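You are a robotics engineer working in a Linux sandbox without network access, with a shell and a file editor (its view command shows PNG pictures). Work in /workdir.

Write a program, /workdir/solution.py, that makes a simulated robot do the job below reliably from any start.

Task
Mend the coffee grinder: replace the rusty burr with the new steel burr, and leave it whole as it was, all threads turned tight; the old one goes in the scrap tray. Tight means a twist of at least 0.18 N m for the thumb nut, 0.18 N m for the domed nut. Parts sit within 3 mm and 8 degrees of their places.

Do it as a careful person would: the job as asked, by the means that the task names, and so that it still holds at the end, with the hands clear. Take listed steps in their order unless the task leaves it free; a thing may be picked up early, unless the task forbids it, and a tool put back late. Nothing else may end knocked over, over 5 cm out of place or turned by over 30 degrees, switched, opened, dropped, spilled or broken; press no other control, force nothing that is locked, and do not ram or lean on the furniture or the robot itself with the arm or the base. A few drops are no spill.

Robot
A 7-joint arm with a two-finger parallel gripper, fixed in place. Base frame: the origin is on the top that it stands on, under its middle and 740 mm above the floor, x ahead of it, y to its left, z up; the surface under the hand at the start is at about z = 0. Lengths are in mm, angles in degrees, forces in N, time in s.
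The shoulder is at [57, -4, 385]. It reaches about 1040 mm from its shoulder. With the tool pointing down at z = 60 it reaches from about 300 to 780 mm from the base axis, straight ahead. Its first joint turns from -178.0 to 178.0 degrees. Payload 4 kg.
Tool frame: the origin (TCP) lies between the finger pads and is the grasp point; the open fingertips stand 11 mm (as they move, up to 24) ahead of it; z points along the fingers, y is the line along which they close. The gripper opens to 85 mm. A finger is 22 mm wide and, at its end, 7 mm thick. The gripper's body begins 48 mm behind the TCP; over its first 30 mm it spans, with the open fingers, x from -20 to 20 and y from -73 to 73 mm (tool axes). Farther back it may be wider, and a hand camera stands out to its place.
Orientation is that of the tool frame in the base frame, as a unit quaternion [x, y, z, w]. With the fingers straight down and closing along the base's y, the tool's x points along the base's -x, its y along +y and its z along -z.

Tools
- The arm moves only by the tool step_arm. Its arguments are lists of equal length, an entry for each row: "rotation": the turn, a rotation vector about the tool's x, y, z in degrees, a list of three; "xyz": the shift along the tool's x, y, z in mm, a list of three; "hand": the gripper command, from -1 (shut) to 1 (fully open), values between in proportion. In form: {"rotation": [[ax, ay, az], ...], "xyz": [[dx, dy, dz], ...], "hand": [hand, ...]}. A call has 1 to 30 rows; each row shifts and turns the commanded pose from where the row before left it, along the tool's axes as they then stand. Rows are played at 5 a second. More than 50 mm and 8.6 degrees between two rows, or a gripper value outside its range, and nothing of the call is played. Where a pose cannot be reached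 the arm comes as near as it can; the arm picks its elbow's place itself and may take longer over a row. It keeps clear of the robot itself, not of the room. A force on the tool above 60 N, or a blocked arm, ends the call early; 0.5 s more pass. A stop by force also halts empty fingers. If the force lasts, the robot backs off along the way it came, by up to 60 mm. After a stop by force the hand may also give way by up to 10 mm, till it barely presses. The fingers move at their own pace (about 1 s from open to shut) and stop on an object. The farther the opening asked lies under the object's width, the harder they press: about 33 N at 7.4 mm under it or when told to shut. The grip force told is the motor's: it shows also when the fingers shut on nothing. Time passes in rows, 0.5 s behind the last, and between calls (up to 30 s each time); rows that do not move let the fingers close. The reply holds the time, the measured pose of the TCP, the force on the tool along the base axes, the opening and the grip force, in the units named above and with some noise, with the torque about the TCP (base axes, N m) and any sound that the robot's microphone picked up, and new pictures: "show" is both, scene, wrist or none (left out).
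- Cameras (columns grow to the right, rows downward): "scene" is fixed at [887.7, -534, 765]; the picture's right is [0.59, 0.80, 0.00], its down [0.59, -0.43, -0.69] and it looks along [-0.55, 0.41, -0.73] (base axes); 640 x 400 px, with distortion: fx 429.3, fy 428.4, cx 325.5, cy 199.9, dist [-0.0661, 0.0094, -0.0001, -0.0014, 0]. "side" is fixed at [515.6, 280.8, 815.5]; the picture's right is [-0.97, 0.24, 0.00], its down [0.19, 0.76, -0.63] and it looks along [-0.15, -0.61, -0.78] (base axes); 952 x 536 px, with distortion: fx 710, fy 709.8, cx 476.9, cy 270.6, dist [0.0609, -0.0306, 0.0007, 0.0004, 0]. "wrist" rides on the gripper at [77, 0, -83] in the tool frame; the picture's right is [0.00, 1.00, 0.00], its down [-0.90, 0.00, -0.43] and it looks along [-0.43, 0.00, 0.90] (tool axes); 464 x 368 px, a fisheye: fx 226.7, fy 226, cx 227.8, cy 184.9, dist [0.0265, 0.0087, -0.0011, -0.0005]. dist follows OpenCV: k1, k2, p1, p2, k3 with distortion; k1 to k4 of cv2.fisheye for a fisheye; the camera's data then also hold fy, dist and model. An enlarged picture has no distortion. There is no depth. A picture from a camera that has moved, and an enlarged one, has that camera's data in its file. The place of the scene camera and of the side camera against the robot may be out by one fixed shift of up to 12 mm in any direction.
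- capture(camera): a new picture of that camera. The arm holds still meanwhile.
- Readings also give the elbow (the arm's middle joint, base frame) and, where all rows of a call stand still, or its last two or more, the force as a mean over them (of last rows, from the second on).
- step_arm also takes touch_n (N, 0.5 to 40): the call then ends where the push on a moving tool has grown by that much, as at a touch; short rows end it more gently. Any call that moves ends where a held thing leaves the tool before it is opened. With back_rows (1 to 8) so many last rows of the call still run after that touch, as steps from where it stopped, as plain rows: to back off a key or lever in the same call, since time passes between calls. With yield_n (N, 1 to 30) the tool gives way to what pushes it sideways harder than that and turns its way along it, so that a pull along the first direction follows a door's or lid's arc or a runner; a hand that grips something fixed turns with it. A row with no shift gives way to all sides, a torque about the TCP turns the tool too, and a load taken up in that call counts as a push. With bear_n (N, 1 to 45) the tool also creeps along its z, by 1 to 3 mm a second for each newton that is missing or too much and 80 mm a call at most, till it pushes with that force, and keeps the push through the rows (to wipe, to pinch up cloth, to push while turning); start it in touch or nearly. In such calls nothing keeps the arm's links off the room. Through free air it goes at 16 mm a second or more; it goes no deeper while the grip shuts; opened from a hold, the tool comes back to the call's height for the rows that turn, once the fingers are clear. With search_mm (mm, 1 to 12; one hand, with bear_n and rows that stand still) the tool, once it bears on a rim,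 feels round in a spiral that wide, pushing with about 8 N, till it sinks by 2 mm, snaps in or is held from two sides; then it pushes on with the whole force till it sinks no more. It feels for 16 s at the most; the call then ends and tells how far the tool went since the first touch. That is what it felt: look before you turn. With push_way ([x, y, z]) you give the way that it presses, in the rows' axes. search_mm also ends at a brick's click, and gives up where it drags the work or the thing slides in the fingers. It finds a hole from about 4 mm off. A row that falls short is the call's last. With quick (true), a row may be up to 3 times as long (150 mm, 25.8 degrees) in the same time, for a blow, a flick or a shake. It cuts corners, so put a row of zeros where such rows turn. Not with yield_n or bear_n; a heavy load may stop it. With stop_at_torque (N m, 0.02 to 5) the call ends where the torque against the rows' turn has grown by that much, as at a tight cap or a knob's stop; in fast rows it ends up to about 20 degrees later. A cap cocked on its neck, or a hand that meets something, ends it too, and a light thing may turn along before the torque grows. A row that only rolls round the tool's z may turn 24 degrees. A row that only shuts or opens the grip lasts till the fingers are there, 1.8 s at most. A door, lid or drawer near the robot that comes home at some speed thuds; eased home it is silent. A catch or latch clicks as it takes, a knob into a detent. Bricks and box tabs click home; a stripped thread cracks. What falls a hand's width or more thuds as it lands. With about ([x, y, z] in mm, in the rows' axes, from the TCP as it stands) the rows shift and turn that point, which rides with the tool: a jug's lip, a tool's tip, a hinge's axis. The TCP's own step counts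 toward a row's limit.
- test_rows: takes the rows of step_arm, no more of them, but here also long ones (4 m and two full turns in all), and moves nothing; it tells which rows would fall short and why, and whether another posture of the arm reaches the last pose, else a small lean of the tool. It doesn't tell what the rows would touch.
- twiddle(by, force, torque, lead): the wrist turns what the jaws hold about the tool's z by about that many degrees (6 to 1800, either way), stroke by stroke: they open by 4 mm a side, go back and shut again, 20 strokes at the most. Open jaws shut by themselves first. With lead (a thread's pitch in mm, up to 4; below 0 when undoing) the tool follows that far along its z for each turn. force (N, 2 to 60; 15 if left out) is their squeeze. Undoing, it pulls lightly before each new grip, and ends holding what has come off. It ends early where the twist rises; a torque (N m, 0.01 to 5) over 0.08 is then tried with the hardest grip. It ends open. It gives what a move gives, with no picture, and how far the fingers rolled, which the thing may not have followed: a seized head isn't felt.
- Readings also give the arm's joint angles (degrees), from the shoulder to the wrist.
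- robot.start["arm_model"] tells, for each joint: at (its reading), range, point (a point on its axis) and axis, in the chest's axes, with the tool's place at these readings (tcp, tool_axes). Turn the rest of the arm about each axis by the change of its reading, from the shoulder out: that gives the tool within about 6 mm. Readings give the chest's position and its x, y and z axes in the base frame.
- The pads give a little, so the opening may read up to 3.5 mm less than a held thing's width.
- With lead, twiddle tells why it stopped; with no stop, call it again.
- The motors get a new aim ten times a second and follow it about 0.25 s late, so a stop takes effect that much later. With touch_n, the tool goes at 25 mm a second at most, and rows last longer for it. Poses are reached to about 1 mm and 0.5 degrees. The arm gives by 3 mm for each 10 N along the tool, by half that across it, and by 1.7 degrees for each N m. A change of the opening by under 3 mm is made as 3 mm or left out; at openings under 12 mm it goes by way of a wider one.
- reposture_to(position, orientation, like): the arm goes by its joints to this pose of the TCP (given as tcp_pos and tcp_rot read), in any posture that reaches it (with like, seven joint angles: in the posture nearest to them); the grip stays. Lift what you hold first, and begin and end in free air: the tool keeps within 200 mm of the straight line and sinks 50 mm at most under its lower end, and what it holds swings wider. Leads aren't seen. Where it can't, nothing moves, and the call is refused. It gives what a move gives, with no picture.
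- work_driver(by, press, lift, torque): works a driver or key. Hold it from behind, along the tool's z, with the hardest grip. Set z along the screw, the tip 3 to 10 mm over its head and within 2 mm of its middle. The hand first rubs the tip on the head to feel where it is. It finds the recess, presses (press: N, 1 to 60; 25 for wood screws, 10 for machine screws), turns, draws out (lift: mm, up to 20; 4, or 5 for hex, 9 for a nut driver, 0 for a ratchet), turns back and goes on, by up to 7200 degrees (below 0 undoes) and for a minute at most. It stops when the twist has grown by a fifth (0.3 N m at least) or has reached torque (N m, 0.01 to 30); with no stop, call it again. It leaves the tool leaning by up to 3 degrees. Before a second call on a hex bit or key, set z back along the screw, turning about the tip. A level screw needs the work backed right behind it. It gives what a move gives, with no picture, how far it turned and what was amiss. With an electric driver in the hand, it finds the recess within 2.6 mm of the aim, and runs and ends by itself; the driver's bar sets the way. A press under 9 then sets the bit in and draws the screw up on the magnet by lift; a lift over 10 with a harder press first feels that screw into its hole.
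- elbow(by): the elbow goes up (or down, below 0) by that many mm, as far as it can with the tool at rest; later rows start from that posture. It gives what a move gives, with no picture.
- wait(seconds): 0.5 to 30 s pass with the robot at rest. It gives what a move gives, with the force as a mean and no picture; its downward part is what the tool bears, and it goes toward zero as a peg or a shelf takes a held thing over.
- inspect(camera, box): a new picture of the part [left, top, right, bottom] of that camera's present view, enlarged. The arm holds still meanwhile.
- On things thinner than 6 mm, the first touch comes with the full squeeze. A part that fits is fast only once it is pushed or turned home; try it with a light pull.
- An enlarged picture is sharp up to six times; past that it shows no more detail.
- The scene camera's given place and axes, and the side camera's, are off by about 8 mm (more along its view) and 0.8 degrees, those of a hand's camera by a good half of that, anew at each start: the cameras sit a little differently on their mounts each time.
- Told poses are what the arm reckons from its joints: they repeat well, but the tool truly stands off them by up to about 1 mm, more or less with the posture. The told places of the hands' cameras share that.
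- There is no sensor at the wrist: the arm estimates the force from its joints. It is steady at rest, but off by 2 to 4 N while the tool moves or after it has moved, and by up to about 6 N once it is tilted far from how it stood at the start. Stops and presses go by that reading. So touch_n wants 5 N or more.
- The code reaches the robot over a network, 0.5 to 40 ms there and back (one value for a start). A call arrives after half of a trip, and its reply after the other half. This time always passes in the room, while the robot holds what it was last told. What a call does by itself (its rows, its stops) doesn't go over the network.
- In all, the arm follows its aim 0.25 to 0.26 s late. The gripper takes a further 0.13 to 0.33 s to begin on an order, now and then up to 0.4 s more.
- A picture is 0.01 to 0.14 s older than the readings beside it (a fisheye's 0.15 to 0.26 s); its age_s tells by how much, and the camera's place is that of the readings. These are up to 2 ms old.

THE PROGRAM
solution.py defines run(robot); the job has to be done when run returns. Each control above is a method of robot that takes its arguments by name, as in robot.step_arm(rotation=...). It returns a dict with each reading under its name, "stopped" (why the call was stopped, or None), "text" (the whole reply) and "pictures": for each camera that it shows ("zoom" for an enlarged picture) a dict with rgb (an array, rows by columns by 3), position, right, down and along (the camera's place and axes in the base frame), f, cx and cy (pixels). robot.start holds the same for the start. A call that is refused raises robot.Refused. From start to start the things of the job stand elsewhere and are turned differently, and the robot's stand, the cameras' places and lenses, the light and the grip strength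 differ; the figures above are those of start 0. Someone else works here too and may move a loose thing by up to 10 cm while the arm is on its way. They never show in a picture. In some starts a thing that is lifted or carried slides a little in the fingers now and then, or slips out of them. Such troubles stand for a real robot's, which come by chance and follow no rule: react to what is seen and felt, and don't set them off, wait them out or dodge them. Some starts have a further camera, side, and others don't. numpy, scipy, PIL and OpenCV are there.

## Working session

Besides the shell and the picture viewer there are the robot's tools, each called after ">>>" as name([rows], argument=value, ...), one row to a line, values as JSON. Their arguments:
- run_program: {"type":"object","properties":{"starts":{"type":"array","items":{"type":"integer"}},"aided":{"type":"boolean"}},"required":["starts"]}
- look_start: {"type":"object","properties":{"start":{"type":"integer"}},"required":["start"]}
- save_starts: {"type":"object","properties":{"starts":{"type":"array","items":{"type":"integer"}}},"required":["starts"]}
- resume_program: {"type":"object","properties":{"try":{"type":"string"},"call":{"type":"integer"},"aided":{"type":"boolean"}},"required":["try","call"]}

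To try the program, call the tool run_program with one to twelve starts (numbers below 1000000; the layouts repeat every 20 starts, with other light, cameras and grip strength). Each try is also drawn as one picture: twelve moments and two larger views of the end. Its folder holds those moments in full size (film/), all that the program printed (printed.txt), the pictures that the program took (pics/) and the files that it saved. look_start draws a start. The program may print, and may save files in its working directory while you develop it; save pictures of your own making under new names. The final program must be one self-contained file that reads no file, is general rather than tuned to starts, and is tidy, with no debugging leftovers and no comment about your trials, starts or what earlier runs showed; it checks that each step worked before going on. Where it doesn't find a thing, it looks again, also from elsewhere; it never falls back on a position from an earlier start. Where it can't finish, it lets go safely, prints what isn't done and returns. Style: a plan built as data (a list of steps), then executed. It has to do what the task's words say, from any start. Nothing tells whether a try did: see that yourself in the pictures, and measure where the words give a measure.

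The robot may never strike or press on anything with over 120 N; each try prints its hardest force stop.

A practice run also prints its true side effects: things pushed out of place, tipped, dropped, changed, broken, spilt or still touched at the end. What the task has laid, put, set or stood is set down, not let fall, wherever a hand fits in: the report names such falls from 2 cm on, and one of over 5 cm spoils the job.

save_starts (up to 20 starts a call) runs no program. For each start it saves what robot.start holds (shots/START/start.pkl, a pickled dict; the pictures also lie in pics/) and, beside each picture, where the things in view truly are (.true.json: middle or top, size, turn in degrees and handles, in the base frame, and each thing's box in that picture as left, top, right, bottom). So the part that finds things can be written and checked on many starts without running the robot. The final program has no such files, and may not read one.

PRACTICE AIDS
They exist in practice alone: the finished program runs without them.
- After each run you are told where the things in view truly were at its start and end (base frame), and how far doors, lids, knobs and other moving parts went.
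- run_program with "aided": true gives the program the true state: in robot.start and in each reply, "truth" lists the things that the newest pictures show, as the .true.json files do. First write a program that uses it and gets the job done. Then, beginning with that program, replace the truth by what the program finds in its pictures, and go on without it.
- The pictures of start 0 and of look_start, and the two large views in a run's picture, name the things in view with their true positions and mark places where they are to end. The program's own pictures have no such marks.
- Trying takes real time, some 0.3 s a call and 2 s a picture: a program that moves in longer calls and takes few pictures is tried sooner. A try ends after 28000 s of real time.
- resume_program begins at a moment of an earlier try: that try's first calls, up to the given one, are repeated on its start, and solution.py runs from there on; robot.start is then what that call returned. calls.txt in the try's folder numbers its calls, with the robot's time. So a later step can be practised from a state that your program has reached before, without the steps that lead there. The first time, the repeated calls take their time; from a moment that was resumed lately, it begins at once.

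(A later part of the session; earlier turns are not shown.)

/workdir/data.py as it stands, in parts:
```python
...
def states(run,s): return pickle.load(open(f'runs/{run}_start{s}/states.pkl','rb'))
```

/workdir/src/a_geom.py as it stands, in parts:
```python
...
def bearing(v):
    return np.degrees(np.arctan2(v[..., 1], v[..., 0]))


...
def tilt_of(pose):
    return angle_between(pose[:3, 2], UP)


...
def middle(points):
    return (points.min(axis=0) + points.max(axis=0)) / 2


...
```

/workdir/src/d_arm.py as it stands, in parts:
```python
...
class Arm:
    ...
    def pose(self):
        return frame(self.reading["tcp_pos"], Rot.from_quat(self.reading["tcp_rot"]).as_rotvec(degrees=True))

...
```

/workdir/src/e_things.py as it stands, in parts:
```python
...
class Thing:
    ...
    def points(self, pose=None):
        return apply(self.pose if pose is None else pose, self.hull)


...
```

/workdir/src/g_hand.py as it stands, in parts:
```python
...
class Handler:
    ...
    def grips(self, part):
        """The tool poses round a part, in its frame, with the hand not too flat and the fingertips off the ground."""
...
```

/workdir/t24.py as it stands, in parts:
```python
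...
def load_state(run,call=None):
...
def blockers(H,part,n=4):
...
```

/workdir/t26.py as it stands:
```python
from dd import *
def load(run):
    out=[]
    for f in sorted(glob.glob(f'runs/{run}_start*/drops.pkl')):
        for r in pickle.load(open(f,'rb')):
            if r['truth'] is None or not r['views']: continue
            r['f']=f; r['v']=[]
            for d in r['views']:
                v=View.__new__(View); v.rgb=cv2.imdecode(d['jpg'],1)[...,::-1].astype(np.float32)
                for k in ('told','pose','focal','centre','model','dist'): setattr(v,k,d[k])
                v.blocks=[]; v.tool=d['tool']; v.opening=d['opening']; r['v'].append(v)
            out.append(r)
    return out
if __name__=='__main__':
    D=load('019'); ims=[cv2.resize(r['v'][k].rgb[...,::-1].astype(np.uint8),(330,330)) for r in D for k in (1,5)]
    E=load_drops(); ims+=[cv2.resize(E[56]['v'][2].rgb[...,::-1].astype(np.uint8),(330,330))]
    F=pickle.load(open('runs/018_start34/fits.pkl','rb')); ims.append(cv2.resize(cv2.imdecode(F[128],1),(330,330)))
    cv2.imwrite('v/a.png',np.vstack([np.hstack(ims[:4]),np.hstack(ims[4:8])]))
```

```bash
cd /workdir && cat src/h_job.py
```

```text
# ---------------------------------------------------------------- the steps

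ATTEMPTS = 6
STROKE = 300.0
PITCH = 1.0
PRESS = 2.5             # mm of push on a nut, which keeps the loose grinder from turning along
FIRM_TWIST = 0.3        # N m, well over the 0.18 that is asked


class Job(Handler):
    def survey(self):
        """Finds the grinder, how the camera sits, and the loose things."""
        self.arm.grip(85)
        self.sight.calibrate()
        fixed = [View(picture) for picture in self.arm.robot.start["pictures"].values()]
        for spot in self.places_to_look(blue_spots(fixed)):
            self.look_down_on(spot)
            if any(self.sight.scan_grinder(near) for near in blue_spots([self.sight.shoot()])[:1]):
                break
        else:
            raise Trouble("the grinder is nowhere to be seen")
        for twist in (0, 60, -60):
            self.look_down_on(self.grinder.pose[:3, 3], 220, twist, 0)
            if self.sight.see_grinder() and self.sight.calibrate(with_grinder=True):
                break
        else:
            raise Trouble("the hand's camera could not be calibrated")
        self.note_crank()
        self.find(self.tray)
        self.find(self.things["new burr"])
        self.keep_places()

    def places_to_look(self, likely):
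        return likely + [self.arm.shoulder * LEVEL + 480 * heading(way) for way in (0, -45, 45, -90, 90, -135, 135)]

    def keep_places(self):
        """Maps the board from round the grinder, and keeps places on it for the long parts."""
        for twist, back in ((-100, -30), (0, 0), (100, -30)):
            self.look_down_on(self.grinder.pose[:3, 3], 280, twist, back)
            self.sight.map_felt()
        for part in self.sight.parts[::-1]:
            if not part.is_round:
                part.place = self.free_place(part)

    def note_crank(self):
        """Notes which way the crank points, so that it goes back as it was."""
        crank = self.things["crank"]
        view = self.sight.shoot(apply(self.grinder.pose, box_points(upright_box(85, 150, 180))))
        seats = [turned(crank.seat, quarter * UP) for quarter in (0, 90, 180, 270)]
        shares = [refine([view], crank_arm_shape, self.grinder.pose @ seat, (1, 1, 1, 0, 0, 4), 6)[1] for seat in seats]
        crank.seat = seats[int(np.argmax(shares))]

    def locate_grinder(self):
        """Measures the grinder from where the hand is; if it has been moved away, finds it and tells so."""
        if self.sight.see_grinder():
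            return True
        self.find(self.grinder)
        return False

    def reach_mounted(self, part, twist=None):
        """Brings the open fingers round a part on the grinder, and gives that grip; a nut is met at this twist."""
        for _ in range(4):
            self.sight.follow()
            grip = self.choose_grip(part) if twist is None else self.grip_at(part, twist)
            self.travel(part.pose @ grip)
            self.arm.grip(READY)
            if not self.locate_grinder():
                continue
            self.arm.go(backed(part.pose @ grip, 32))
            if self.sight.see_grinder(reach=4):
                self.reach_down(part.pose @ grip)
                return grip
        raise Trouble(f"the {part.name} could not be reached")

    def grip_at(self, nut, twist):
        return nut.grip(self.arm.azimuth(nut.pose) + twist - bearing(nut.pose[:3, 0]))

    def round_nut(self, nut, twist, higher=0.0):
        """Rolls the open fingers back, measures how far a nut stands over its seat and centres them on it."""
        if abs(twist - self.arm.twist) > 3:
            self.arm.roll(twist - self.arm.twist)
        if not self.sight.see_grinder(reach=5):
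            raise Trouble("the grinder has moved")
        offset = self.sight.see_mounted(nut)
        if offset is None:
            raise Trouble(f"the {nut.name} is not on its thread")
        nut.raised = offset[2, 3]
        self.sight.follow()
        self.arm.settle(backed(nut.pose @ self.grip_at(nut, twist), higher), 0.5)

    def grip_and_press(self):
        self.arm.grip(0)
        self.arm.push(PRESS)

    def release_press(self):
        self.arm.grip(READY)
        self.arm.push(-PRESS)

    def unscrew(self, nut):
        """Turns a nut until it is past its thread, and ends with the open fingers round it."""
        self.reach_mounted(nut, -STROKE / 2)
        self.round_nut(nut, -STROKE / 2, 2.0)
        self.grip_and_press()
        self.arm.roll(45, PITCH)
        self.release_press()
        undone = max(nut.raised - 1.0, 0.0)
        for _ in range(16):
            self.round_nut(nut, -STROKE / 2)
            if undone > nut.thread + 0.2 and nut.raised > nut.thread - 2:
                return
            self.arm.grip(0)
            self.arm.roll(STROKE, PITCH)
            self.arm.grip(READY)
            undone += PITCH * STROKE / 360
        raise Trouble(f"the {nut.name} does not come loose")

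    def lift_off(self, part):
        """Takes a part off the grinder."""
        if part.thread:
            self.unscrew(part)
            grip = self.grip_at(part, self.arm.twist)
        else:
            grip = self.reach_mounted(part)
            if self.sight.see_grinder(reach=3):
                self.arm.settle(part.pose @ grip)
        self.close_on(part, grip)
        free = part.entry - part.seat[2, 3] + 8
        if self.arm.move(shifted(self.arm.aim, free * UP), step=4, touch_n=12):
            raise Trouble(f"the {part.name} sticks")

    def recover_fallen(self, part):
        """Finds a part that has slipped: back over its spindle or stud, or somewhere else."""
        if not part.lost:
            return
        self.look_at_seat(part)
        part.raised = part.thread
        offset = self.sight.see_mounted(part, least=0.33)
        if offset is None:
            self.find(part)
        else:
            part.mounted, part.lost, part.raised = True, False, offset[2, 3]

    def look_at_seat(self, part, twist=0.0):
        self.look_down_on((self.grinder.pose @ part.seat)[:3, 3], 0, twist, 0)
        return self.locate_grinder()

    def take_off(self, part):
        """Moves a part from the grinder to the board."""
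        self.recover_fallen(part)
        if part.mounted:
            self.lift_off(part)
        if self.held is part:
            self.park(part)

    def scrap(self, part):
        """Moves a part from the grinder into the scrap tray."""
        self.recover_fallen(part)
        if part.mounted:
            self.lift_off(part)
        self.fetch(part)
        for _ in range(4):
            planned = self.tray.pose
            pose = self.place_in_tray(part)
            self.travel(pose @ inv(part.hold))
            if not self.sight.see(self.tray):
                self.find(self.tray)
            elif apart(self.tray.pose, planned) < 6:
                self.set_down(part, pose)
                break
        if not self.in_tray(part):
            raise Trouble(f"the {part.name} is not in the tray")

    def place_in_tray(self, part):
        others, options = self.sight.solids(part, self.tray), []
        for x, y, yaw in product((-16, 0, 16), (-9, 0, 9), range(0, 360, 20)):
            pose = self.tray.pose @ frame((x, y, 4), yaw * UP)
            tool = pose @ inv(part.hold)
            lean = angle_between(tool[:3, 2], self.arm.within_reach(tool)[:3, 2])
            options.append((apart(pose, self.tray.pose) / 4 + 2 * lean + abs(self.arm.twist_at(tool)) / 15, pose))
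        pose = cheapest(options, lambda pose: self.crowding(pose @ inv(part.hold), others, 4))
        if pose is None:
            raise Trouble("the hand can't get at the tray")
        return pose

    def in_tray(self, part):
        return part.hold is None and np.all(np.abs(apply(inv(self.tray.pose), part.pose[:3, 3])) < (42, 32, 25))

    def tool_over_seat(self, part, above, head):
        """The tool pose that holds the part this far over its seat; a round part is turned to this bearing."""
        pose = self.grinder.pose @ part.seat @ frame(above * UP)
        tool = pose @ inv(part.hold)
        return turned(tool, (head - head_of(tool)) * UP * part.is_round, pose[:3, 3])

    def choose_head(self, part):
        azimuth = self.arm.azimuth(self.grinder.pose @ part.seat)
        for twist in sorted(range(-160, 161, 20), key=lambda twist: abs(twist - self.arm.twist)):
            if all(self.arm.reaches(self.tool_over_seat(part, above, azimuth + twist)) for above in (0, 100)):
                return azimuth + twist
        return azimuth

    def slide_on(self, part):
        """Lowers the held part over its spindle or stud, and lets go once it is down."""
        entry = part.entry - part.seat[2, 3]
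        home = part.thread
        for _ in range(5):
            head = self.choose_head(part)
            if apart(self.arm.pose, self.tool_over_seat(part, 0, head)) > 8:
                self.travel(self.tool_over_seat(part, entry + 14, head))
                if not self.locate_grinder():
                    continue
            for above in (14, 7, 3):
                self.arm.go(self.tool_over_seat(part, entry + above, head), step=12)
                if above > 3:
                    self.sight.see_held(part)
                    self.sight.see_grinder(reach=4)
            self.arm.settle(self.tool_over_seat(part, entry + 3, head), 0.3)
            self.arm.move(shifted(self.arm.aim, (home - entry - 7) * UP), step=1.5 if part.thread else 2.5, touch_n=6)
            self.sight.see_held(part)
            self.sight.follow()
            part.raised = (inv(self.grinder.pose @ part.seat) @ part.pose)[2, 3]
            if part.raised < home + 2.2:
                self.let_go(part)
                part.mounted = True
                return
            self.arm.go(shifted(self.arm.aim, (entry + 14 - part.raised) * UP), step=6)
        self.park(part)
        part.lost = True
        raise Trouble(f"the {part.name} does not go on")

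    def put_on(self, part):
        """Puts a part on the grinder, tightens it if it is a nut, and checks that it sits right."""
        self.recover_fallen(part)
        if not part.mounted:
            self.fetch(part)
            self.slide_on(part)
        if part.thread:
            self.screw_tight(part)
        if not self.sits_right(part):
            self.lift_off(part)
            raise Trouble(f"the {part.name} did not sit right")

    def sits_right(self, part):
        """Whether a part shows on its seat, from any of three sides."""
        part.raised = 0.0
        for twist in (0, 80, -80):
            offset = self.sight.see_mounted(part) if self.look_at_seat(part, twist) else None
            if offset is not None and np.linalg.norm(offset[:3, 3]) < 3.0 and abs(turn_of(offset)[2]) < 6:
                return True
        return False

    def screw_tight(self, nut):
        """Runs a nut down its thread, and turns the last of it in short steps until it is tight."""
        if apart(self.arm.pose, nut.pose) > 4 or self.arm.pose[2, 3] > nut.pose[2, 3] + nut.grip_z + 6:
            self.reach_mounted(nut, STROKE / 2)
        left, twists = np.inf, []
        for _ in range(16):
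            self.round_nut(nut, STROKE / 2, 2.0)
            left = min(nut.raised, left - 0.6)
            free = np.clip((left - 1.1) / PITCH * 360, 0, STROKE)
            self.grip_and_press()
            self.arm.roll(-free, PITCH)
            twists.append(self.arm.torque)
            tight = self.turn_until_tight(STROKE - free, twists)
            self.release_press()
            if tight:
                return
        raise Trouble(f"the {nut.name} does not come tight")

    def turn_until_tight(self, degrees, twists):
        """Whether the twist stays firm, or rises so that the nut's flats force the shut fingers apart.

        One reading of the twist is too noisy to tell; `twists` gathers them, and their median is the idle level.
        """
        narrowest = self.arm.opening
        for _ in range(int(degrees / 10)):
            self.arm.roll(-10, PITCH)
            twists.append(self.arm.torque)
            narrowest = min(narrowest, self.arm.opening)
            rise = np.array(twists[-3:]) - np.median(twists)
            if rise.mean() > FIRM_TWIST or (rise.max() > FIRM_TWIST and self.arm.opening > narrowest + 0.55):
                return True
        return False

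    def check_scrapped(self, part):
        """A last look at the tray."""
        self.look_down_on(self.tray.pose[:3, 3], 0)
        if self.held is not part and not (self.sight.see(self.tray) and self.sight.see(part)):
            self.find(self.tray)
            self.find(part)
        if not self.in_tray(part):
            self.scrap(part)

    def check_seated(self, *parts):
        """A last look at parts that show on top of the grinder."""
        for part in parts:
            if not self.sits_right(part):
                raise Trouble(f"the {part.name} does not sit right")

    def recover(self):
        """After a trouble: frees the fingers unless they carry something, and gets clear."""
        if self.held is None:
            self.arm.grip(READY)
        self.rise()

    def empty_hand(self):
        if self.held is not None:
            self.park(self.held)

    def hands_clear(self):
        self.rise()
        self.arm.go(self.arm.within_reach(shifted(self.arm.aim, 60 * UP)))

    def attempt(self, action, *things):
        """Does a step, trying again after each trouble; tells whether it worked."""
        for attempt in range(ATTEMPTS):
            try:
                if attempt:
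                    self.recover()
                action(self, *things)
                return True
            except Trouble as trouble:
                print(f"Trouble: {trouble}.")
        return False

    def give_up(self):
        """Sets down what the hand holds, and gets clear."""
        self.attempt(Job.empty_hand)
        self.attempt(Job.hands_clear)


# ---------------------------------------------------------------- the plan

PLAN = [
    (Job.survey,),
    (Job.take_off, "domed nut"),
    (Job.take_off, "crank"),
    (Job.take_off, "first thumb nut"),
    (Job.take_off, "second thumb nut"),
    (Job.take_off, "bridge"),
    (Job.scrap, "rusty burr"),
    (Job.put_on, "new burr"),
    (Job.put_on, "bridge"),
    (Job.put_on, "first thumb nut"),
    (Job.put_on, "second thumb nut"),
    (Job.put_on, "crank"),
    (Job.put_on, "domed nut"),
    (Job.check_scrapped, "rusty burr"),
    (Job.check_seated, "first thumb nut", "second thumb nut", "crank", "domed nut"),
    (Job.hands_clear,),
]


def run(robot):
    job = Job(robot)
    for index, (action, *names) in enumerate(PLAN):
        if not job.attempt(action, *(job.things[name] for name in names)):
            job.give_up()
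            left = [f"{step[0].__name__.replace('_', ' ')} {', '.join(step[1:])}".strip() for step in PLAN[index:]]
            print(f"Not done: {'; '.join(left)}.")
            return
    print("The grinder is mended.")
```

```bash
cd /workdir && cat runs/024_start44/printed.txt | head -40; echo ------; cat runs/024_start46/printed.txt | head -40; ls runs/024_start46 runs/024_start46/film; cat t24.py; cat t27.py | head -50; cat lg.sh
```

```text
Trouble: the domed nut slipped out of the fingers.
Trouble: the new burr slipped out of the fingers.
Trouble: the first thumb nut slipped out of the fingers.
Trouble: the hand can't get at the first thumb nut.
Trouble: the hand can't get at the first thumb nut.
Trouble: the hand can't get at the first thumb nut.
Trouble: the hand can't get at the first thumb nut.
Trouble: the hand can't get at the first thumb nut.
Not done: put on first thumb nut; put on second thumb nut; put on crank; put on domed nut; check scrapped rusty burr; check seated first thumb nut, second thumb nut, crank, domed nut; hands clear.
[703, 157] 1011.1
------
Trouble: the first thumb nut slipped out of the fingers.
Trouble: the second thumb nut slipped out of the fingers.
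Trouble: the hand can't get at the second thumb nut.
Trouble: the hand can't get at the second thumb nut.
Trouble: the hand can't get at the second thumb nut.
Trouble: the hand can't get at the second thumb nut.
Trouble: the hand can't get at the second thumb nut.
Not done: put on second thumb nut; put on crank; put on domed nut; check scrapped rusty burr; check seated first thumb nut, second thumb nut, crank, domed nut; hands clear.
[837, 178] 1155.9
runs/024_start46:
calls.txt
film
film.png
fits.pkl
log.txt
pics
printed.txt
solution.py
states.pkl

runs/024_start46/film:
00_0s.png
01_38s.png
02_87s.png
03_130s.png
04_191s.png
05_273s.png
06_420s.png
07_579s.png
08_711s.png
09_831s.png
10_1024s.png
11_1156s.png
from devv import *
import pickle,sys
def load_state(run,call=None):
    S=pickle.load(open(f'runs/{run}/states.pkl','rb')); print(list(S)); st=S[call]
    H=Job.__new__(Job); H.things=make_things(); s=H.sight=Sight.__new__(Sight); s.things=H.things; s.grinder=H.grinder=H.things['grinder']; H.tray=H.things['scrap tray']
    s.parts=[t for t in H.things.values() if isinstance(t,Part)]
    H.arm=s.arm=Arm.__new__(Arm); H.arm.shoulder=np.array([60.,0,385])
    s.ground=level_grid(np.array(st['ground'])+[400,400,0],400,4); s.bare=np.unpackbits(np.frombuffer(st['bare'],np.uint8))[:201*201].reshape(201,201).astype(bool)
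    for n,t in st['things'].items():
        if n in H.things:
            for k,v in t.items(): setattr(H.things[n],k,np.array(v) if isinstance(v,list) else v)
    return H
def blockers(H,part,n=4):
    out=[]
    for cost,g in H.grips(part):
        if cost==np.inf: continue
        tool=part.pose@g; way=[tool]+[shifted(backed(tool,STAND_OFF),up*UP) for up in (0,50,100)]
        P=np.vstack([apply(p,HAND) for p in way]); worst=(99,)
        for t in H.things.values():
            if t is part: continue
            for k,sol in enumerate(t.solids()):
                d=box_distance(P,*sol); i=d.argmin()
                if d[i]<worst[0]: worst=(round(d[i],1),t.name,k,i//len(HAND),np.round(HAND[i%len(HAND)]).tolist())
        out.append((worst,round(cost),round(angle_between(tool[:3,2],-UP))))
    for o in sorted(out,reverse=True)[:n]: print('  ',o)
if __name__=='__main__':
    H=load_state('019_start13',int(sys.argv[1]))
    for t in H.things.values(): print(t.name,t.lost,np.round(apply(inv(H.grinder.pose),middle(t.points()))),round(bearing((inv(H.grinder.pose)@t.pose)[:3,0])),round(tilt_of(t.pose)))
    for n in sys.argv[2:]: print(n); blockers(H,H.things[n])
from t26 import *
from t24 import blockers
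def job_of(st):
    H=Job.__new__(Job); H.things=make_things(); s=H.sight=Sight.__new__(Sight); s.things=H.things; s.grinder=H.grinder=H.things['grinder']; H.tray=H.things['scrap tray']
    s.parts=[t for t in H.things.values() if isinstance(t,Part)]
    H.arm=s.arm=Arm.__new__(Arm); H.arm.shoulder=np.array([60.,0,385])
    s.ground=level_grid(np.array(st['ground'])+[400,400,0],400,4); s.bare=np.unpackbits(np.frombuffer(st['bare'],np.uint8))[:201*201].reshape(201,201).astype(bool)
    for n,t in st['things'].items():
        if n in H.things:
            for k,v in t.items(): setattr(H.things[n],k,np.array(v) if isinstance(v,list) else v)
    return H
def put(H,tool,o=38): H.arm.reading=dict(tcp_pos=tool[:3,3],tcp_rot=Rot.from_matrix(tool[:3,:3]).as_quat(),opening=o)
if __name__=='__main__':
  for r in load('019')+load('021'):
    if 'nut' not in r['part']: continue
    H=job_of(r['state']); H.grinder.pose=r['grinder']; p=H.things[r['part']]; V=[]
    for k in (1,3,5): put(H,r['v'][k].tool); V.append(H.sight.masked(r['v'][k],p))
    print(r['f'][5:16],r['part'],r['truth']['centre'],r['truth']['tilt'])
    for spot in apply(H.grinder.pose,PLATE_CORNERS):
        for v in V:
            pose,share=H.sight.examine(p,spot,[v])
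            if share>FAIR_FIT+.2:
                P,s3=H.sight.examine(p,middle(p.points(pose))*LEVEL+spot*UP,V)
                print('  ',round(share,2),np.round(middle(p.points(pose))),'->',round(s3,2),P is not None and (np.round(middle(p.points(P))),round(tilt_of(P))))
                if s3>FAIR_FIT:
                    p.pose=P; p.lost=False
                    try: g=H.choose_grip(p); print('     grip cost',round(H.grip_cost(p,P,g)),round(H.crowding(P@g,H.sight.solids(p),1)))
                    except Trouble: blockers(H,p,1)
                    break
#!/bin/bash
# lg.sh run start 'from' 'to' [width]
sed -n "/$3/,/$4/p" runs/$1_start$2/log.txt | grep -v "rest<shoot" | sed -E 's/"?stopped in row ([0-9]+): the force on the tool changed.*/TOUCH \1/; s/<g / /; s/ v=1//; s/ tilt=0.0//; s/ q=[-0-9.]+,[-0-9.]+ ?/ /' | cut -c1-${5:-215}
```

```bash
cd /workdir && cat src/d_arm.py src/e_things.py
```

```text
# ---------------------------------------------------------------- the arm

class Trouble(Exception):
    """Something did not go as it should; the step may be tried again."""


def fingertip(opening):
    """How far the fingertips stand ahead of the TCP."""
    return float(np.interp(opening, (26, 40, 60, 85), (23.7, 22.0, 18.6, 10.5)))


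def gripper_boxes(opening):
    """The fingers and the palm, in the tool frame."""
    tip, half = fingertip(opening), opening / 2
    finger = [((-12, half - 0.5, tip - 38), (12, half + 8, tip + 0.3)),
              ((-14, half + 1, tip - 85), (14, half + 16, tip - 12)),
              ((-20, half + 3, -90), (20, half + 32, tip - 42)),
              ((-20, half + 3, -90), (20, 73, tip - 60))]
    mirrored = [((low[0], -high[1], low[2]), (high[0], -low[1], high[2])) for low, high in finger]
    return np.array(finger + mirrored + [((-20, -45, -90), (20, 45, -48)), ((-45, -45, -200), (45, 45, -76))], float)


def hand_points(opening):
    """Points through all of the hand, its camera and the wrist, in the tool frame."""
    camera, wrist = ((40, -25, -110), (110, 25, -61)), ((-55, -55, -370), (55, 55, -200))
    return np.vstack([box_points(box, 14) for box in (*gripper_boxes(opening), camera)] + [box_points(wrist, 30)])


class Arm:
    """Moves the tool by poses in the base frame. The twist is the camera's bearing against the arm's own."""

    WRIST = 310.0
    NEAREST, FARTHEST = 255.0, 708.0

    def __init__(self, robot, after_call):
        self.robot, self.reading, self.hand = robot, robot.start, 1.0
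        self.after_call = after_call
        self.aim, self.at_rest = self.pose, False
        self.shoulder = np.add(robot.start["chest position"], [*robot.start["arm_model"]["point"][0][:2], 0.0])

    @property
    def pose(self):
        return frame(self.reading["tcp_pos"], Rot.from_quat(self.reading["tcp_rot"]).as_rotvec(degrees=True))

    @property
    def opening(self):
        return self.reading["opening"]

    @property
    def torque(self):
        """The twist that resists a clockwise turn, as seen from above."""
        return self.reading["torque"][2]

    @property
    def twist(self):
        last_joint = self.reading["joint angles"][6]
        return last_joint + wrap(self.twist_at(self.aim) - last_joint)

    def azimuth(self, pose):
        return bearing(pose[:3, 3] - self.shoulder)

    def twist_at(self, tool):
        return wrap(head_of(tool) - self.azimuth(tool))

    def reaches(self, tool, margin=0.0):
        span = np.linalg.norm(backed(tool, self.WRIST)[:3, 3] - self.shoulder)
        return self.NEAREST + margin < span < self.FARTHEST - margin

    def within_reach(self, tool):
        """The pose, leaned in or out as little as it takes to reach it."""
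        axis = np.cross(heading(self.azimuth(tool)), UP)
        for lean in sorted(range(-30, 31, 2), key=abs):
            if self.reaches(turned(tool, lean * axis)):
                return turned(tool, lean * axis)
        raise Trouble("a place is out of the arm's reach")

    def call(self, name, **arguments):
        """Runs a control of the robot; gives why it stopped early, or None.

        The joints stick and slip about their aim, so the aim is drawn only half way toward each reading.
        """
        try:
            self.reading, self.at_rest = getattr(self.robot, name)(**arguments), name == "wait"
        except self.robot.Refused as refusal:
            raise Trouble(f"the robot refused a move: {refusal}")
        miss = inv(self.aim) @ self.pose
        trust = 1.0 if self.reading["stopped"] or np.linalg.norm(miss[:3, 3]) > 2.5 else 0.0 if self.at_rest else 0.5
        self.aim = self.aim @ frame(trust * miss[:3, 3], trust * turn_of(miss))
        self.after_call()
        if name == "step_arm" and "out of reach" in self.reading["text"]:
            raise Trouble("the arm fell short of a pose")
        return self.reading["stopped"]

    def rows(self, steps, **options):
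        """Plays steps, each a pose in the frame of the one before."""
        for first in range(0, len(steps), 30):
            batch = steps[first:first + 30]
            self.aim = reduce(np.matmul, batch, self.aim)
            stopped = self.call("step_arm", rotation=[turn_of(step).tolist() for step in batch],
                                xyz=[step[:3, 3].tolist() for step in batch], hand=[self.hand] * len(batch), **options)
            if stopped:
                return stopped
        return None

    def move(self, target, twist=None, step=45.0, **options):
        """Goes to a pose along an arc about the shoulder, by the shortest roll unless a twist is given."""
        twist = self.twist + wrap(self.twist_at(target) - self.twist) if twist is None else twist
        start, end = (np.array([self.azimuth(pose), np.hypot(*(pose[:2, 3] - self.shoulder[:2])), pose[2, 3],
                                roll, *lean_of(pose)]) for pose, roll in ((self.aim, self.twist), (target, twist)))
        change = end - start
        change[0] = wrap(change[0])
        length = np.linalg.norm([np.radians(change[0]) * max(start[1], end[1]), *change[1:3]])
        turn = abs(change[0] + change[3]) + np.linalg.norm(change[4:])
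        poses = []
        for share in np.linspace(0, 1, int(max(length / step, turn / 8.0)) + 2):
            azimuth, radius, z, roll, *lean = start + share * change
            poses.append(pointing(self.shoulder * LEVEL + radius * heading(azimuth) + z * UP, azimuth + roll, lean))
        return self.rows([inv(a) @ b for a, b in zip(poses, poses[1:])], **options)

    def go(self, target, twist=None, step=45.0):
        """A move through free air."""
        stopped = self.move(target, twist, step)
        if stopped:
            raise Trouble(stopped)

    def tidy_posture(self):
        """In free air: raises an elbow that has sunk, and turns a flipped wrist back by way of a straight one."""
        if abs(self.reading["joint angles"][2]) > 60:
            self.call("elbow", by=200)
        joints, pose = self.reading["joint angles"], self.aim
        if joints[5] < 0 and abs(joints[4]) > 100:
            wrist = backed(pose, self.WRIST)[:3, 3]
            straight = turned(pose, 0.8 * swing(pose[:3, 2], wrist - self.reading["elbow"]), wrist)
            for target in (straight, pose):
                self.aim = target
                self.call("reposture_to", position=target[:3, 3].tolist(),
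                          orientation=Rot.from_matrix(target[:3, :3]).as_quat().tolist(),
                          like=[*joints[:4], wrap(joints[4] + 180), -joints[5], wrap(joints[6] + 180)])

    def settle(self, target, tolerance=0.35):
        """Takes out what a move has left over, unless something is in the way."""
        for _ in range(5):
            there = apart(self.pose, target) < tolerance and abs(self.pose[2, 3] - target[2, 3]) < 1.0
            if there or np.linalg.norm(self.reading["contact_force"]) > 15:
                return
            self.go(target)

    def rest(self):
        """Lets the arm come to a stand, as a picture is a little older than its readings."""
        if not self.at_rest:
            self.call("wait", seconds=0.5)

    def grip(self, opening):
        self.hand = float(np.clip(opening / 42.5 - 1, -1, 1))
        self.rows([np.eye(4)] * 2)

    def push(self, by):
        """Shifts the aim along the fingers; against something firm, each mm presses with about 3 N."""
        self.rows([frame((0, 0, by))])

    def roll(self, degrees, lead=0.0):
        """Rolls about the fingers, anticlockwise as seen from above, rising by `lead` for each turn."""
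        count = int(np.ceil(abs(degrees) / 23.9))
        self.rows([frame((0, 0, -lead * degrees / 360 / count), (0, 0, -degrees / count)) for _ in range(count)])


# ---------------------------------------------------------------- the things of the job

FELT_Z = 9.0


@dataclass(eq=False)
class Thing:
    name: str
    shape: Callable
    boxes: list                     # what it fills, in its own frame
    hull: np.ndarray = None         # points of its surface; those of the boxes by default
    symmetry: int = 180             # the least turn that leaves it looking the same; 0 if it is round
    rests: tuple = ((0, 0, 0),)     # the turns in which it can lie on the board: the proper one, then by likelihood
    redness: tuple = (-1.0, 1.0)    # the range in which its colour lies
    pose: np.ndarray = None         # in the base frame, once it has been seen
    lost: bool = False              # it has fallen, and has not been seen since

    def __post_init__(self):
        if self.hull is None:
            self.hull = np.vstack([box_points(box, 8) for box in self.boxes])

    @property
    def is_round(self):
        return self.symmetry == 0

    def solids(self, pose=None):
        if pose is None and (self.pose is None or self.lost):
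            return []
        return [(self.pose if pose is None else pose, np.array(box, float)) for box in self.boxes]

    def points(self, pose=None):
        return apply(self.pose if pose is None else pose, self.hull)


@dataclass(eq=False)
class Part(Thing):
    seat: np.ndarray = None         # its place in the grinder's frame
    entry: float = 161.0            # height of the tip that it goes over, in the grinder's frame
    grip_z: float = 10.2            # the middle of the pads stands this far over its underside
    width: float = 22.0             # between the pads
    spare_grips: tuple = ()         # further (spin, point) by which it can be taken when it lies awkwardly
    thread: float = 0.0             # how far it is screwed down
    mounted: bool = True
    raised: float = 0.0             # how far it stands over its seat while it is mounted
    place: np.ndarray = None        # where it is to be set down on the board
    hold: np.ndarray = None         # its pose in the tool frame while it is held

    def grip(self, spin=0.0, pitch=0.0, point=None):
        """The tool in the part's frame: spun about its z, and pitched about the middle of the pads."""
        point = self.grip_z * UP if point is None else point
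        pads = frame(point + 11 * min(abs(np.sin(np.radians(pitch))), 0.5) * UP, spin * UP)
        return backed(pads @ frame(turn=(0, pitch, 0)) @ frame(turn=(180, 0, 0)), 16)

    def is_straight(self, hold):
        """Whether it can go on the grinder when it is held like this."""
        squarely = self.is_round or (abs(hold[1, 1]) > 0.7 and abs(hold[0, 3]) < 25)
        return squarely and angle_between(hold[:3, 2], -UP) < 31


def upright_box(radius, low, high, x=0.0):
    return (x - radius, -radius, low), (x + radius, radius, high)


def turned_hull(profile):
    return np.array([radius * heading(way) + z * UP for radius, z in profile for way in range(0, 360, 30)])


def make_things():
    nut = dict(symmetry=0, width=25.5, rests=((0, 0, 0), (0, 180, 0), (0, 90, 0), (0, 45, 0)))
    thumb_nut = dict(shape=thumb_nut_shape, boxes=[upright_box(13.2, 0, 15)], hull=turned_hull(THUMB_NUT),
                     entry=137.0, thread=7.0, **nut)
    burr = dict(boxes=[upright_box(19.6, 0, 23), upright_box(11, 23, 42)], hull=turned_hull(BURR), symmetry=0,
                rests=((0, 0, 0), (0, 102, 0), (0, 26, 0)), seat=frame((0, 0, 69)), grip_z=34.0)
    things = [
        Thing("grinder", grinder_shape,
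              [upright_box(64, FELT_Z, 17), upright_box(60, 17, 60), ((-9, -71, 25), (9, 71, 50)),
               ((-75, -64, 55), (75, 64, 69)), upright_box(5, 97, 161),
               *[((-x, -y, 68), (x, y, 97)) for x, y in ((53, 21), (49, 38), (38, 49), (21, 53))],
               upright_box(8, 68, 137, -STUD_X), upright_box(8, 68, 137, STUD_X)]),
        Thing("scrap tray", tray_shape, [((-55, -45, 0), (-48, 45, 24)), ((48, -45, 0), (55, 45, 24)),
                                         ((-55, -45, 0), (55, -38, 24)), ((-55, 38, 0), (55, 45, 24))]),
        Part("domed nut", domed_nut_shape, [upright_box(13.2, 0, 20)], turned_hull(DOMED_NUT),
             seat=frame((0, 0, 150)), thread=6.5, **nut),
        Part("crank", crank_shape, [HUB, ARM, upright_box(12, 25, 54, KNOB[0])], symmetry=360,
             rests=((0, 16, 0), (90, 0, 0), (-90, 0, 0), (0, -162, 0)), seat=frame((0, 0, 125), -90 * UP), grip_z=11.0,
             spare_grips=tuple(product((90, 270), (KNOB, -2 * UP)))),
        Part("first thumb nut", seat=frame((STUD_X, 0, 125)), **thumb_nut),
        Part("second thumb nut", seat=frame((-STUD_X, 0, 125)), **thumb_nut),
        Part("bridge", bridge_shape, [((-76, -11, 0), (76, 11, 12))], seat=frame((0, 0, 113)), grip_z=9.7,
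             spare_grips=tuple(product((0, 180), [np.array([x, 0, 9.7]) for x in (-50, 50)]))),
        Part("rusty burr", rusty_burr_shape, redness=(0.12, 1.0), **burr),
        Part("new burr", burr_shape, redness=(-1.0, 0.12), mounted=False, **burr)]
    return {thing.name: thing for thing in things}
```

```bash
cd /workdir && cat src/f_sight.py; cat src/a_geom.py
```

```text
# ---------------------------------------------------------------- seeing

FAIR_FIT, GOOD_FIT = 0.42, 0.5      # shares of an outline that lie on edges
PLATE_CORNERS = list(product((-52, 52), (-48, 48), [69 - FELT_Z]))


def peaks(score, grid, count, least, spacing):
    """The places of the highest scores on a grid, the highest first."""
    spots = []
    while len(spots) < count and score.max() > least:
        spots.append(grid[np.unravel_index(score.argmax(), score.shape)] * LEVEL)
        score = score * (np.linalg.norm((grid - spots[-1])[..., :2], axis=-1) > spacing)
    return spots


def blue_spots(views):
    """Places that look like the grinder's blue bowl."""
    grid = level_grid(85 * UP, 900, 6)
    blue = sum(ramp(tones(view.sample(view.project(grid)))["blue"], 0.1, 0.28) * view.shows(grid) for view in views)
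    return peaks(cv2.GaussianBlur(blue, (0, 0), 5) - cv2.GaussianBlur(blue, (0, 0), 12), grid, 3, 0.01, 120)


def odd_spots(view, centre):
    """Places round a centre where something small and unknown stands out from the ground."""
    grid = level_grid(centre * LEVEL + 24 * UP, 300, 2)
    image = view.sample(view.project(grid))
    ground = cv2.medianBlur(image.astype(np.uint8), 35)
    odd = ramp(np.linalg.norm(image - ground, axis=-1) / (ground.mean(axis=-1) + 40.0), 0.15, 0.5)
    free = cv2.erode((view.shows(grid) & (gap_to(grid, view.blocks) > 0)).astype(np.uint8), np.ones((5, 5)))
    odd = (odd * free).astype(np.float32)
    score = cv2.GaussianBlur(odd, (0, 0), 4) - 1.5 * cv2.GaussianBlur(odd, (0, 0), 18)
    return peaks(score * np.exp(-np.sum((grid - centre)[..., :2] ** 2, axis=-1) / 300 ** 2), grid, 8, 0.03, 30)


def may_be_at(thing, pose, views):
    """Whether there is room for the thing in this pose, and the colour there suits it."""
    centre = middle(thing.points(pose))
    inner = centre + 0.6 * (thing.points(pose) - centre)
    redness = np.median([tones(view.sample(view.project(inner)))["red"] for view in views])
    return thing.redness[0] < redness < thing.redness[1] and gap_to(centre, views[0].blocks) > -3


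class Sight:
    """Finds the things with the hand's camera and keeps their poses up to date."""

    def __init__(self, arm, things):
        self.arm, self.things, self.grinder = arm, things, things["grinder"]
        self.parts = [thing for thing in things.values() if isinstance(thing, Part)]
        self.lens = View(arm.robot.start["pictures"]["wrist"])
        self.on_tool = inv(arm.pose) @ self.lens.told
        self.mount = np.eye(4)
        self.ground = self.bare = None

    @property
    def felt_z(self):
        return self.grinder.pose[2, 3] + FELT_Z

    def shoot(self, points=None):
        """A picture, enlarged about these points if there are any."""
        self.arm.rest()
        if points is None:
            return View(self.arm.robot.capture(camera="wrist")["pictures"]["wrist"], self.mount)
        self.lens.pose = self.arm.pose @ self.on_tool @ self.mount
        size = np.array(self.lens.rgb.shape[1::-1])
        pixels = np.clip(self.lens.project(points), 0, size)
        half = int(np.clip(np.ptp(pixels, axis=0).max() / 2 + 8, 39, 125))
        centre = np.clip((pixels.min(axis=0) + pixels.max(axis=0)) // 2, half, size - half).astype(int)
        box = [*(centre - half).tolist(), *(centre + half).tolist()]
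        return View(self.arm.robot.inspect(camera="wrist", box=box)["pictures"]["zoom"], self.mount)

    def follow(self):
        """Carries the parts along with the grinder or the hand."""
        for part in self.parts:
            if part.hold is not None:
                part.pose = self.arm.pose @ part.hold
            elif part.mounted and self.grinder.pose is not None:
                part.pose = self.grinder.pose @ part.seat @ frame(part.raised * UP)

    def solids(self, *but):
        self.follow()
        return [solid for thing in self.things.values() if thing not in but for solid in thing.solids()]

    def masked(self, view, *but):
        """The view, told what else stands in its way."""
        view = copy(view)
        view.blocks = self.solids(*but) + [(self.arm.pose, box) for box in gripper_boxes(self.arm.opening)]
        return view

    def calibrate(self, with_grinder=False):
        """Finds how the camera really sits, from the open finger pads and, once it is known, the grinder."""
        self.arm.rest()
        tool, first = self.arm.pose, self.mount
        pads = self.shoot(apply(tool, box_points(((-11, -55, -30), (11, 55, 14)))))
        views = [self.masked(self.shoot(self.grinder.points()), self.grinder)] if with_grinder else []

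        def grinder_at(x):
            return self.grinder.pose @ frame(x[6:9], x[9] * UP)

        def scene(x):
            for view in [pads, *views]:
                view.pose = view.told @ first @ frame(x[:3], x[3:6])
            return [(pads, open_pads_shape, tool)] + [(view, grinder_shape, grinder_at(x)) for view in views]

        spread, reach = ([1.5] * 3 + [0.6] * 3 + [2, 2, 2, 1], 12) if with_grinder else ([5] * 3 + [0.6] * 3, 44)
        x, share = fit(scene, spread, reach, rounds=9)
        if share < 0.65:
            return False
        self.mount = first @ frame(x[:3], x[3:6])
        if with_grinder:
            self.grinder.pose = grinder_at(x)
        return True

    def see_grinder(self, view=None, reach=7):
        view = self.masked(view or self.shoot(self.grinder.points()), self.grinder)
        pose, share = refine([view], grinder_shape, self.grinder.pose, (3, 3, 0.5, 0, 0, 2), reach)
        if share > GOOD_FIT:
            self.grinder.pose = pose
            self.follow()
        return share > GOOD_FIT

    def see(self, thing, earlier=None, reach=8):
        """Measures a loose thing near where it should be; `earlier` gathers the views of one approach."""
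        views = [] if earlier is None else earlier
        views.append(self.masked(self.shoot(thing.points()), thing))
        tilt = 2.0 * (tilt_of(thing.pose) > 1)
        spread = (3, 3, 1.0 + tilt, tilt, tilt, tilt if thing.is_round else 3)
        pose, share = refine(views[-1:], thing.shape, thing.pose, spread, reach)
        if share > FAIR_FIT:
            both, joint_share = refine(views, thing.shape, pose, spread, 2)
            thing.pose = both if joint_share > 0.8 * share else pose
        return share > FAIR_FIT

    def see_held(self, part):
        """Measures how the part sits in the fingers now."""
        view = self.masked(self.shoot(part.points(self.arm.pose @ part.hold)), part)
        spread = (0.1, 0.2, 4, 0, 0, 0) if part.thread else (1.0, 0.2, 4, 0, 2, 0 if part.is_round else 0.3)
        pose, share = refine([view], part.shape, part.pose, spread, 9, head_of(self.arm.pose))
        if share > 0.3:
            part.hold = inv(self.arm.pose) @ pose
        return share > 0.3

    def resting(self, thing, rest, yaw=0.0):
        """A thing on the board with its middle over the origin, turned by `rest` and then by the yaw."""
        pose = frame(turn=yaw * UP) @ frame(turn=rest)
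        points = thing.points(pose)
        return shifted(pose, [*-middle(points)[:2], self.felt_z - points[:, 2].min()])

    def ways_to_lie(self, thing, rest, spots):
        stands_straight = rest[0] == 0 and rest[1] % 180 == 0
        yaws = range(0, max(thing.symmetry, 1) if stands_straight else 360, 15 if thing.is_round else 6)
        return [shifted(pose, spot) for pose in [self.resting(thing, rest, yaw) for yaw in yaws] for spot in spots]

    def outline_spots(self, view, thing, centre):
        """Places round a centre where a thing's outline shows, for one way of lying after another."""
        cells, masked = level_grid(centre * LEVEL, 240, 80).reshape(-1, 3), self.masked(view, thing)
        for rest in thing.rests:
            spots = []
            for pose in search([view], thing.shape, self.ways_to_lie(thing, rest, cells), 40, 4)[:200]:
                spot = middle(thing.points(pose)) * LEVEL
                if masked.shows(thing.points(pose)).mean() > 0.7 and all(np.linalg.norm(spot - s) > 20 for s in spots):
                    spots.append(spot)
            yield from spots[:4]

    def scan(self, thing, centre):
        """The spots all round a place at which a loose thing may lie, as seen from here; the likeliest first.

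        A spot's z is the height of its ground over the felt: a nut can also lie on the grinder's top plate.
        """
        view, shares = self.shoot(), []
        if thing.is_round:
            spots = odd_spots(self.masked(view, thing), centre)
            spots += list(apply(self.grinder.pose, PLATE_CORNERS)) if thing.thread else []
        else:
            spots = self.outline_spots(view, thing, centre)
        for spot in spots:
            pose, share = self.examine(thing, spot, [self.close_up(thing, spot)])
            if share > FAIR_FIT + 0.2 * (spot[2] > 0):
                shares.append((share, middle(thing.points(pose)) * LEVEL + spot * UP))
            if share > 0.75:
                break
        return [spot for _, spot in sorted(shares, key=lambda item: -item[0])]

    def close_up(self, thing, spot):
        half = np.ptp(thing.hull, axis=0).max() / 2 + 20
        return self.masked(self.shoot(spot + box_points(upright_box(half, FELT_Z, FELT_Z + 25))), thing)

    def examine(self, thing, spot, views):
        """The pose near a spot that explains most edges, and its share; askew only if that fits clearly better."""
        whole, fits = [copy(view) for view in views], [(0.0, None, 0.0)]
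        for view in whole:
            view.blocks = []
        spots = [spot + z * UP for z in ((0,) if len(views) == 1 else (-9, 0, 4))]
        for rank, rest in enumerate(thing.rests):
            starts = search(whole, thing.shape, self.ways_to_lie(thing, rest, spots), 30 / len(views) ** 0.7, 1.5)
            for start, tilt in product(starts[:2], (0, 6)):
                pose, share = refine(views, thing.shape, start, (3, 3, 4, tilt, tilt, 5), 4 if thing.is_round else 8)
                outlines, share = [Outline(thing.shape, view, pose) for view in views], share - 0.08 * (tilt > 0)
                if max(outline.in_sight for outline in outlines) > 0.6 and may_be_at(thing, pose, views):
                    fits.append(((share - 0.4) * sum(len(o.points) for o in outlines) * 0.95 ** rank, pose, share))
        return max(fits, key=lambda item: item[0])[1:]

    def scan_grinder(self, centre):
        """Looks for the grinder round a place; of its two like-looking turns it keeps the one nearer the last."""
        view, last = self.shoot(), self.grinder.pose
        turns = [frame(centre, yaw * UP) for yaw in range(0, 180, 5)]
        for pose in search([view], grinder_shape, turns, 120, 4)[:3]:
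            if last is not None and pose[:3, 0] @ last[:3, 0] < 0:
                pose = turned(pose, 180 * UP)
            self.grinder.pose = pose
            if self.see_grinder(reach=10) and self.see_grinder():
                return True
        self.grinder.pose = last
        return False

    def see_mounted(self, part, least=0.25):
        """How a part stands against its seat, as a pose in the seat's frame; None if it doesn't show there."""
        seat = self.grinder.pose @ part.seat
        view = self.masked(self.shoot(part.points(seat @ frame(part.raised * UP))), part)
        spread = (0.1, 0.6, 4, 0, 0, 0) if part.thread else (0.7, 0.7, 1.5, 0, 0, 0 if part.is_round else 4)
        pose, share = refine([view], part.shape, seat @ frame(part.raised * UP), spread, 5,
                             bearing(view.eye - seat[:3, 3]))
        return inv(seat) @ pose if share > least else None

    def map_felt(self):
        """Takes a picture, and notes which of the places that it shows are bare felt."""
        view = self.masked(self.shoot())
        if self.ground is None:
            self.ground = level_grid(self.grinder.pose[:3, 3] + FELT_Z * UP, 400, 4)
            self.bare = np.zeros(self.ground.shape[:2], bool)
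        pixels = view.project(self.ground)
        shown = view.shows(self.ground) & (np.linalg.norm(pixels - view.centre, axis=-1) < 0.9 * view.focal[0])
        near = shown & (np.linalg.norm(self.ground - self.grinder.pose[:3, 3], axis=-1) < 145)
        if near.sum() > 150:
            colour = view.sample(pixels, cv2.GaussianBlur(view.rgb, (0, 0), 1.2))
            felt = np.median(colour[near], axis=0)
            hue, light = np.linalg.norm(unit(colour) - unit(felt), axis=-1), colour.sum(axis=-1) / felt.sum()
            self.bare[shown] = ((hue < 0.07) & (light > 0.55) & (light < 1.6))[shown]
            patches = label(self.bare)[0]
            self.bare &= patches == np.bincount(patches[self.bare], minlength=1).argmax()

    def cells(self, points):
        """The rows and columns of the map of the felt under these points."""
        index = np.clip(np.round((points - self.ground[0, 0]) / 4).astype(int), 0, len(self.ground) - 1)
        return index[..., 1], index[..., 0]


"""Mends the coffee grinder: takes it apart, swaps the rusty burr for the new one and screws it together again.

The job is the list PLAN at the end of this file. Things are found by fitting their outlines to the pictures of
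the hand's camera. Each step checks its result and is tried again after a trouble, such as a part that has slipped.
"""

from copy import copy
from dataclasses import dataclass
from functools import reduce
from itertools import product
from typing import Callable

import cv2
import numpy as np
from scipy.ndimage import gaussian_filter1d, label
from scipy.spatial.transform import Rotation as Rot

# ---------------------------------------------------------------- geometry (mm, degrees)

UP = np.array([0.0, 0.0, 1.0])
LEVEL = np.array([1.0, 1.0, 0.0])


def wrap(angle):
    return (angle + 180.0) % 360.0 - 180.0


def unit(v):
    v = np.asarray(v, float)
    return v / np.maximum(np.linalg.norm(v, axis=-1, keepdims=True), 1e-9)


def heading(angle):
    return np.array([np.cos(np.radians(angle)), np.sin(np.radians(angle)), 0.0])


def bearing(v):
    return np.degrees(np.arctan2(v[..., 1], v[..., 0]))


def angle_between(a, b):
    return float(np.degrees(np.arccos(np.clip(unit(a) @ unit(b), -1.0, 1.0))))


def frame(shift=(0, 0, 0), turn=(0, 0, 0)):
    """A 4x4 pose from a shift and a rotation vector."""
    pose = np.eye(4)
    pose[:3, :3] = cv2.Rodrigues(np.radians(np.asarray(turn, float)))[0]
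    pose[:3, 3] = shift
    return pose


def turn_of(pose):
    return Rot.from_matrix(pose[:3, :3]).as_rotvec(degrees=True)


def inv(pose):
    return np.linalg.inv(pose)


def apply(pose, points):
    return np.asarray(points, float) @ pose[:3, :3].T + pose[:3, 3]


def shifted(pose, by):
    return frame(by) @ pose


def turned(pose, turn, about=None):
    """The pose turned by a base-frame rotation vector about a point (its own origin by default)."""
    about = pose[:3, 3] if about is None else np.asarray(about, float)
    return frame(about, turn) @ frame(-about) @ pose


def swing(a, b):
    """The rotation vector of the shortest turn that takes direction a to direction b."""
    return unit(np.cross(a, b)) * angle_between(a, b)


def tilt_of(pose):
    return angle_between(pose[:3, 2], UP)


def pointing(position, head, lean=(0, 0, 0)):
    """A tool pose with the fingers down and the camera toward the bearing `head`, then leaned."""
    return turned(frame(position, head * UP) @ frame(turn=(180, 0, 0)), lean)


def lean_of(tool):
    return swing(-UP, tool[:3, 2])


def head_of(tool):
    return bearing(turned(tool, -lean_of(tool))[:3, 0])


def backed(tool, by):
    return tool @ frame((0, 0, -by))


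def apart(a, b):
    """The level distance between two poses."""
    return float(np.linalg.norm((a - b)[:2, 3]))


def middle(points):
    return (points.min(axis=0) + points.max(axis=0)) / 2


def level_grid(centre, half, step):
    line = np.arange(-half, half + 0.1, step)
    return np.stack(np.meshgrid(line, line, [0.0]), axis=-1)[:, :, 0] + centre


def box_points(box, gap=1e9):
    """A lattice through a box (low corner, high corner); its corners alone by default."""
    axes = [np.linspace(low, high, int((high - low) / gap) + 2) for low, high in zip(*box)]
    return np.stack(np.meshgrid(*axes), axis=-1).reshape(-1, 3)


def box_distance(points, pose, box):
    local = apply(inv(pose), points)
    beyond = np.maximum(box[0] - local, local - box[1])
    return np.linalg.norm(np.maximum(beyond, 0), axis=-1) + np.minimum(beyond.max(axis=-1), 0)


def gap_to(points, solids):
    """Each point's distance from the nearest of these (pose, box) solids; below 0 inside."""
    return np.min([box_distance(points, pose, box) for pose, box in solids], axis=0)


def cheapest(options, surcharge):
    """Of (cost, choice) options, the choice that costs least with its surcharge; None if all are endless."""
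    least, best = np.inf, None
    for cost, choice in sorted(options, key=lambda option: option[0]):
        if cost >= least:
            break
        cost += surcharge(choice)
        if cost < least:
            least, best = cost, choice
    return best
```

```bash
cd /workdir && grep -n "==\|Trouble\|slipp" runs/024_start46/log.txt | head -50; python3 - <<'E'
from t24 import *
import pickle
S=pickle.load(open('runs/024_start46/states.pkl','rb')); print(list(S))
H=load_state('024_start46',list(S)[-1])
for t in H.things.values(): print(t.name,t.lost,np.round(middle(t.points())),round(bearing(t.pose[:3,0])),round(tilt_of(t.pose)))
p=H.things['second thumb nut']
print(sum(1 for c,g in H.grips(p)), sum(1 for c,g in H.grips(p) if c<np.inf))
blockers(H,p,10)
E
```

```text
1:== survey call 0
80:== take_off domed nut call 94
197:== take_off crank call 210
229:== take_off first thumb nut call 241
342:!! Trouble('the first thumb nut slipped out of the fingers') check_hold < call < rows < move < set_down < park < take_off < g
345:== take_off first thumb nut call 356
360:== take_off second thumb nut call 373
471:== take_off bridge call 483
500:== scrap rusty burr call 511
532:== put_on new burr call 540
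573:== put_on bridge call 577
617:== put_on first thumb nut call 617
784:== put_on second thumb nut call 780
808:!! Trouble('the second thumb nut slipped out of the fingers') check_hold < call < rows < move < go < travel < slide_on < put_on < g
810:== put_on second thumb nut call 801
839:!! Trouble("the hand can't get at the second thumb nut") choose_grip < pick < fetch < put_on < g
841:== put_on second thumb nut call 833
842:!! Trouble("the hand can't get at the second thumb nut") choose_grip < pick < fetch < put_on < g
844:== put_on second thumb nut call 834
845:!! Trouble("the hand can't get at the second thumb nut") choose_grip < pick < fetch < put_on < g
847:== put_on second thumb nut call 835
848:!! Trouble("the hand can't get at the second thumb nut") choose_grip < pick < fetch < put_on < g
850:== put_on second thumb nut call 836
851:!! Trouble("the hand can't get at the second thumb nut") choose_grip < pick < fetch < put_on < g
[0, 94, 210, 241, 356, 373, 483, 511, 540, 577, 617, 780, 801, 833, 834, 835, 836, 837]
[0, 94, 210, 241, 356, 373, 483, 511, 540, 577, 617, 780, 801, 833, 834, 835, 836, 837]
grinder False [428.   2.  85.] 0 0
scrap tray False [601.  24.  13.] 176 0
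domed nut False [299. 117.  17.] 60 0
crank False [ 289. -114.   27.] -105 16
first thumb nut False [490.   2. 132.] 0 0
second thumb nut False [324. -81.  20.] -132 90
bridge False [428.   2. 119.] 0 0
rusty burr False [602.  23.  33.] -4 0
new burr False [428.   2.  90.] 0 0
351 261
   ((np.float64(-2.4), 'crank', 0, np.int64(0), [12.0, 18.0, 23.0]), 301, 6)
   ((np.float64(-2.6), 'crank', 0, np.int64(0), [12.0, 18.0, 23.0]), 298, 20)
   ((np.float64(-2.8), 'crank', 0, np.int64(0), [14.0, 20.0, 10.0]), 316, 2)
   ((np.float64(-2.9), 'crank', 0, np.int64(0), [14.0, 20.0, 10.0]), 377, 16)
   ((np.float64(-2.9), 'crank', 0, np.int64(0), [-14.0, -20.0, 10.0]), 298, 16)
   ((np.float64(-3.0), 'crank', 0, np.int64(0), [-14.0, -20.0, 10.0]), 464, 48)
   ((np.float64(-3.2), 'crank', 0, np.int64(0), [14.0, 20.0, 10.0]), 393, 18)
   ((np.float64(-3.2), 'crank', 0, np.int64(0), [12.0, 18.0, 23.0]), 361, 15)
   ((np.float64(-3.2), 'crank', 0, np.int64(0), [-14.0, -20.0, 10.0]), 448, 44)
   ((np.float64(-3.3), 'crank', 0, np.int64(0), [14.0, 20.0, 10.0]), 410, 20)
```

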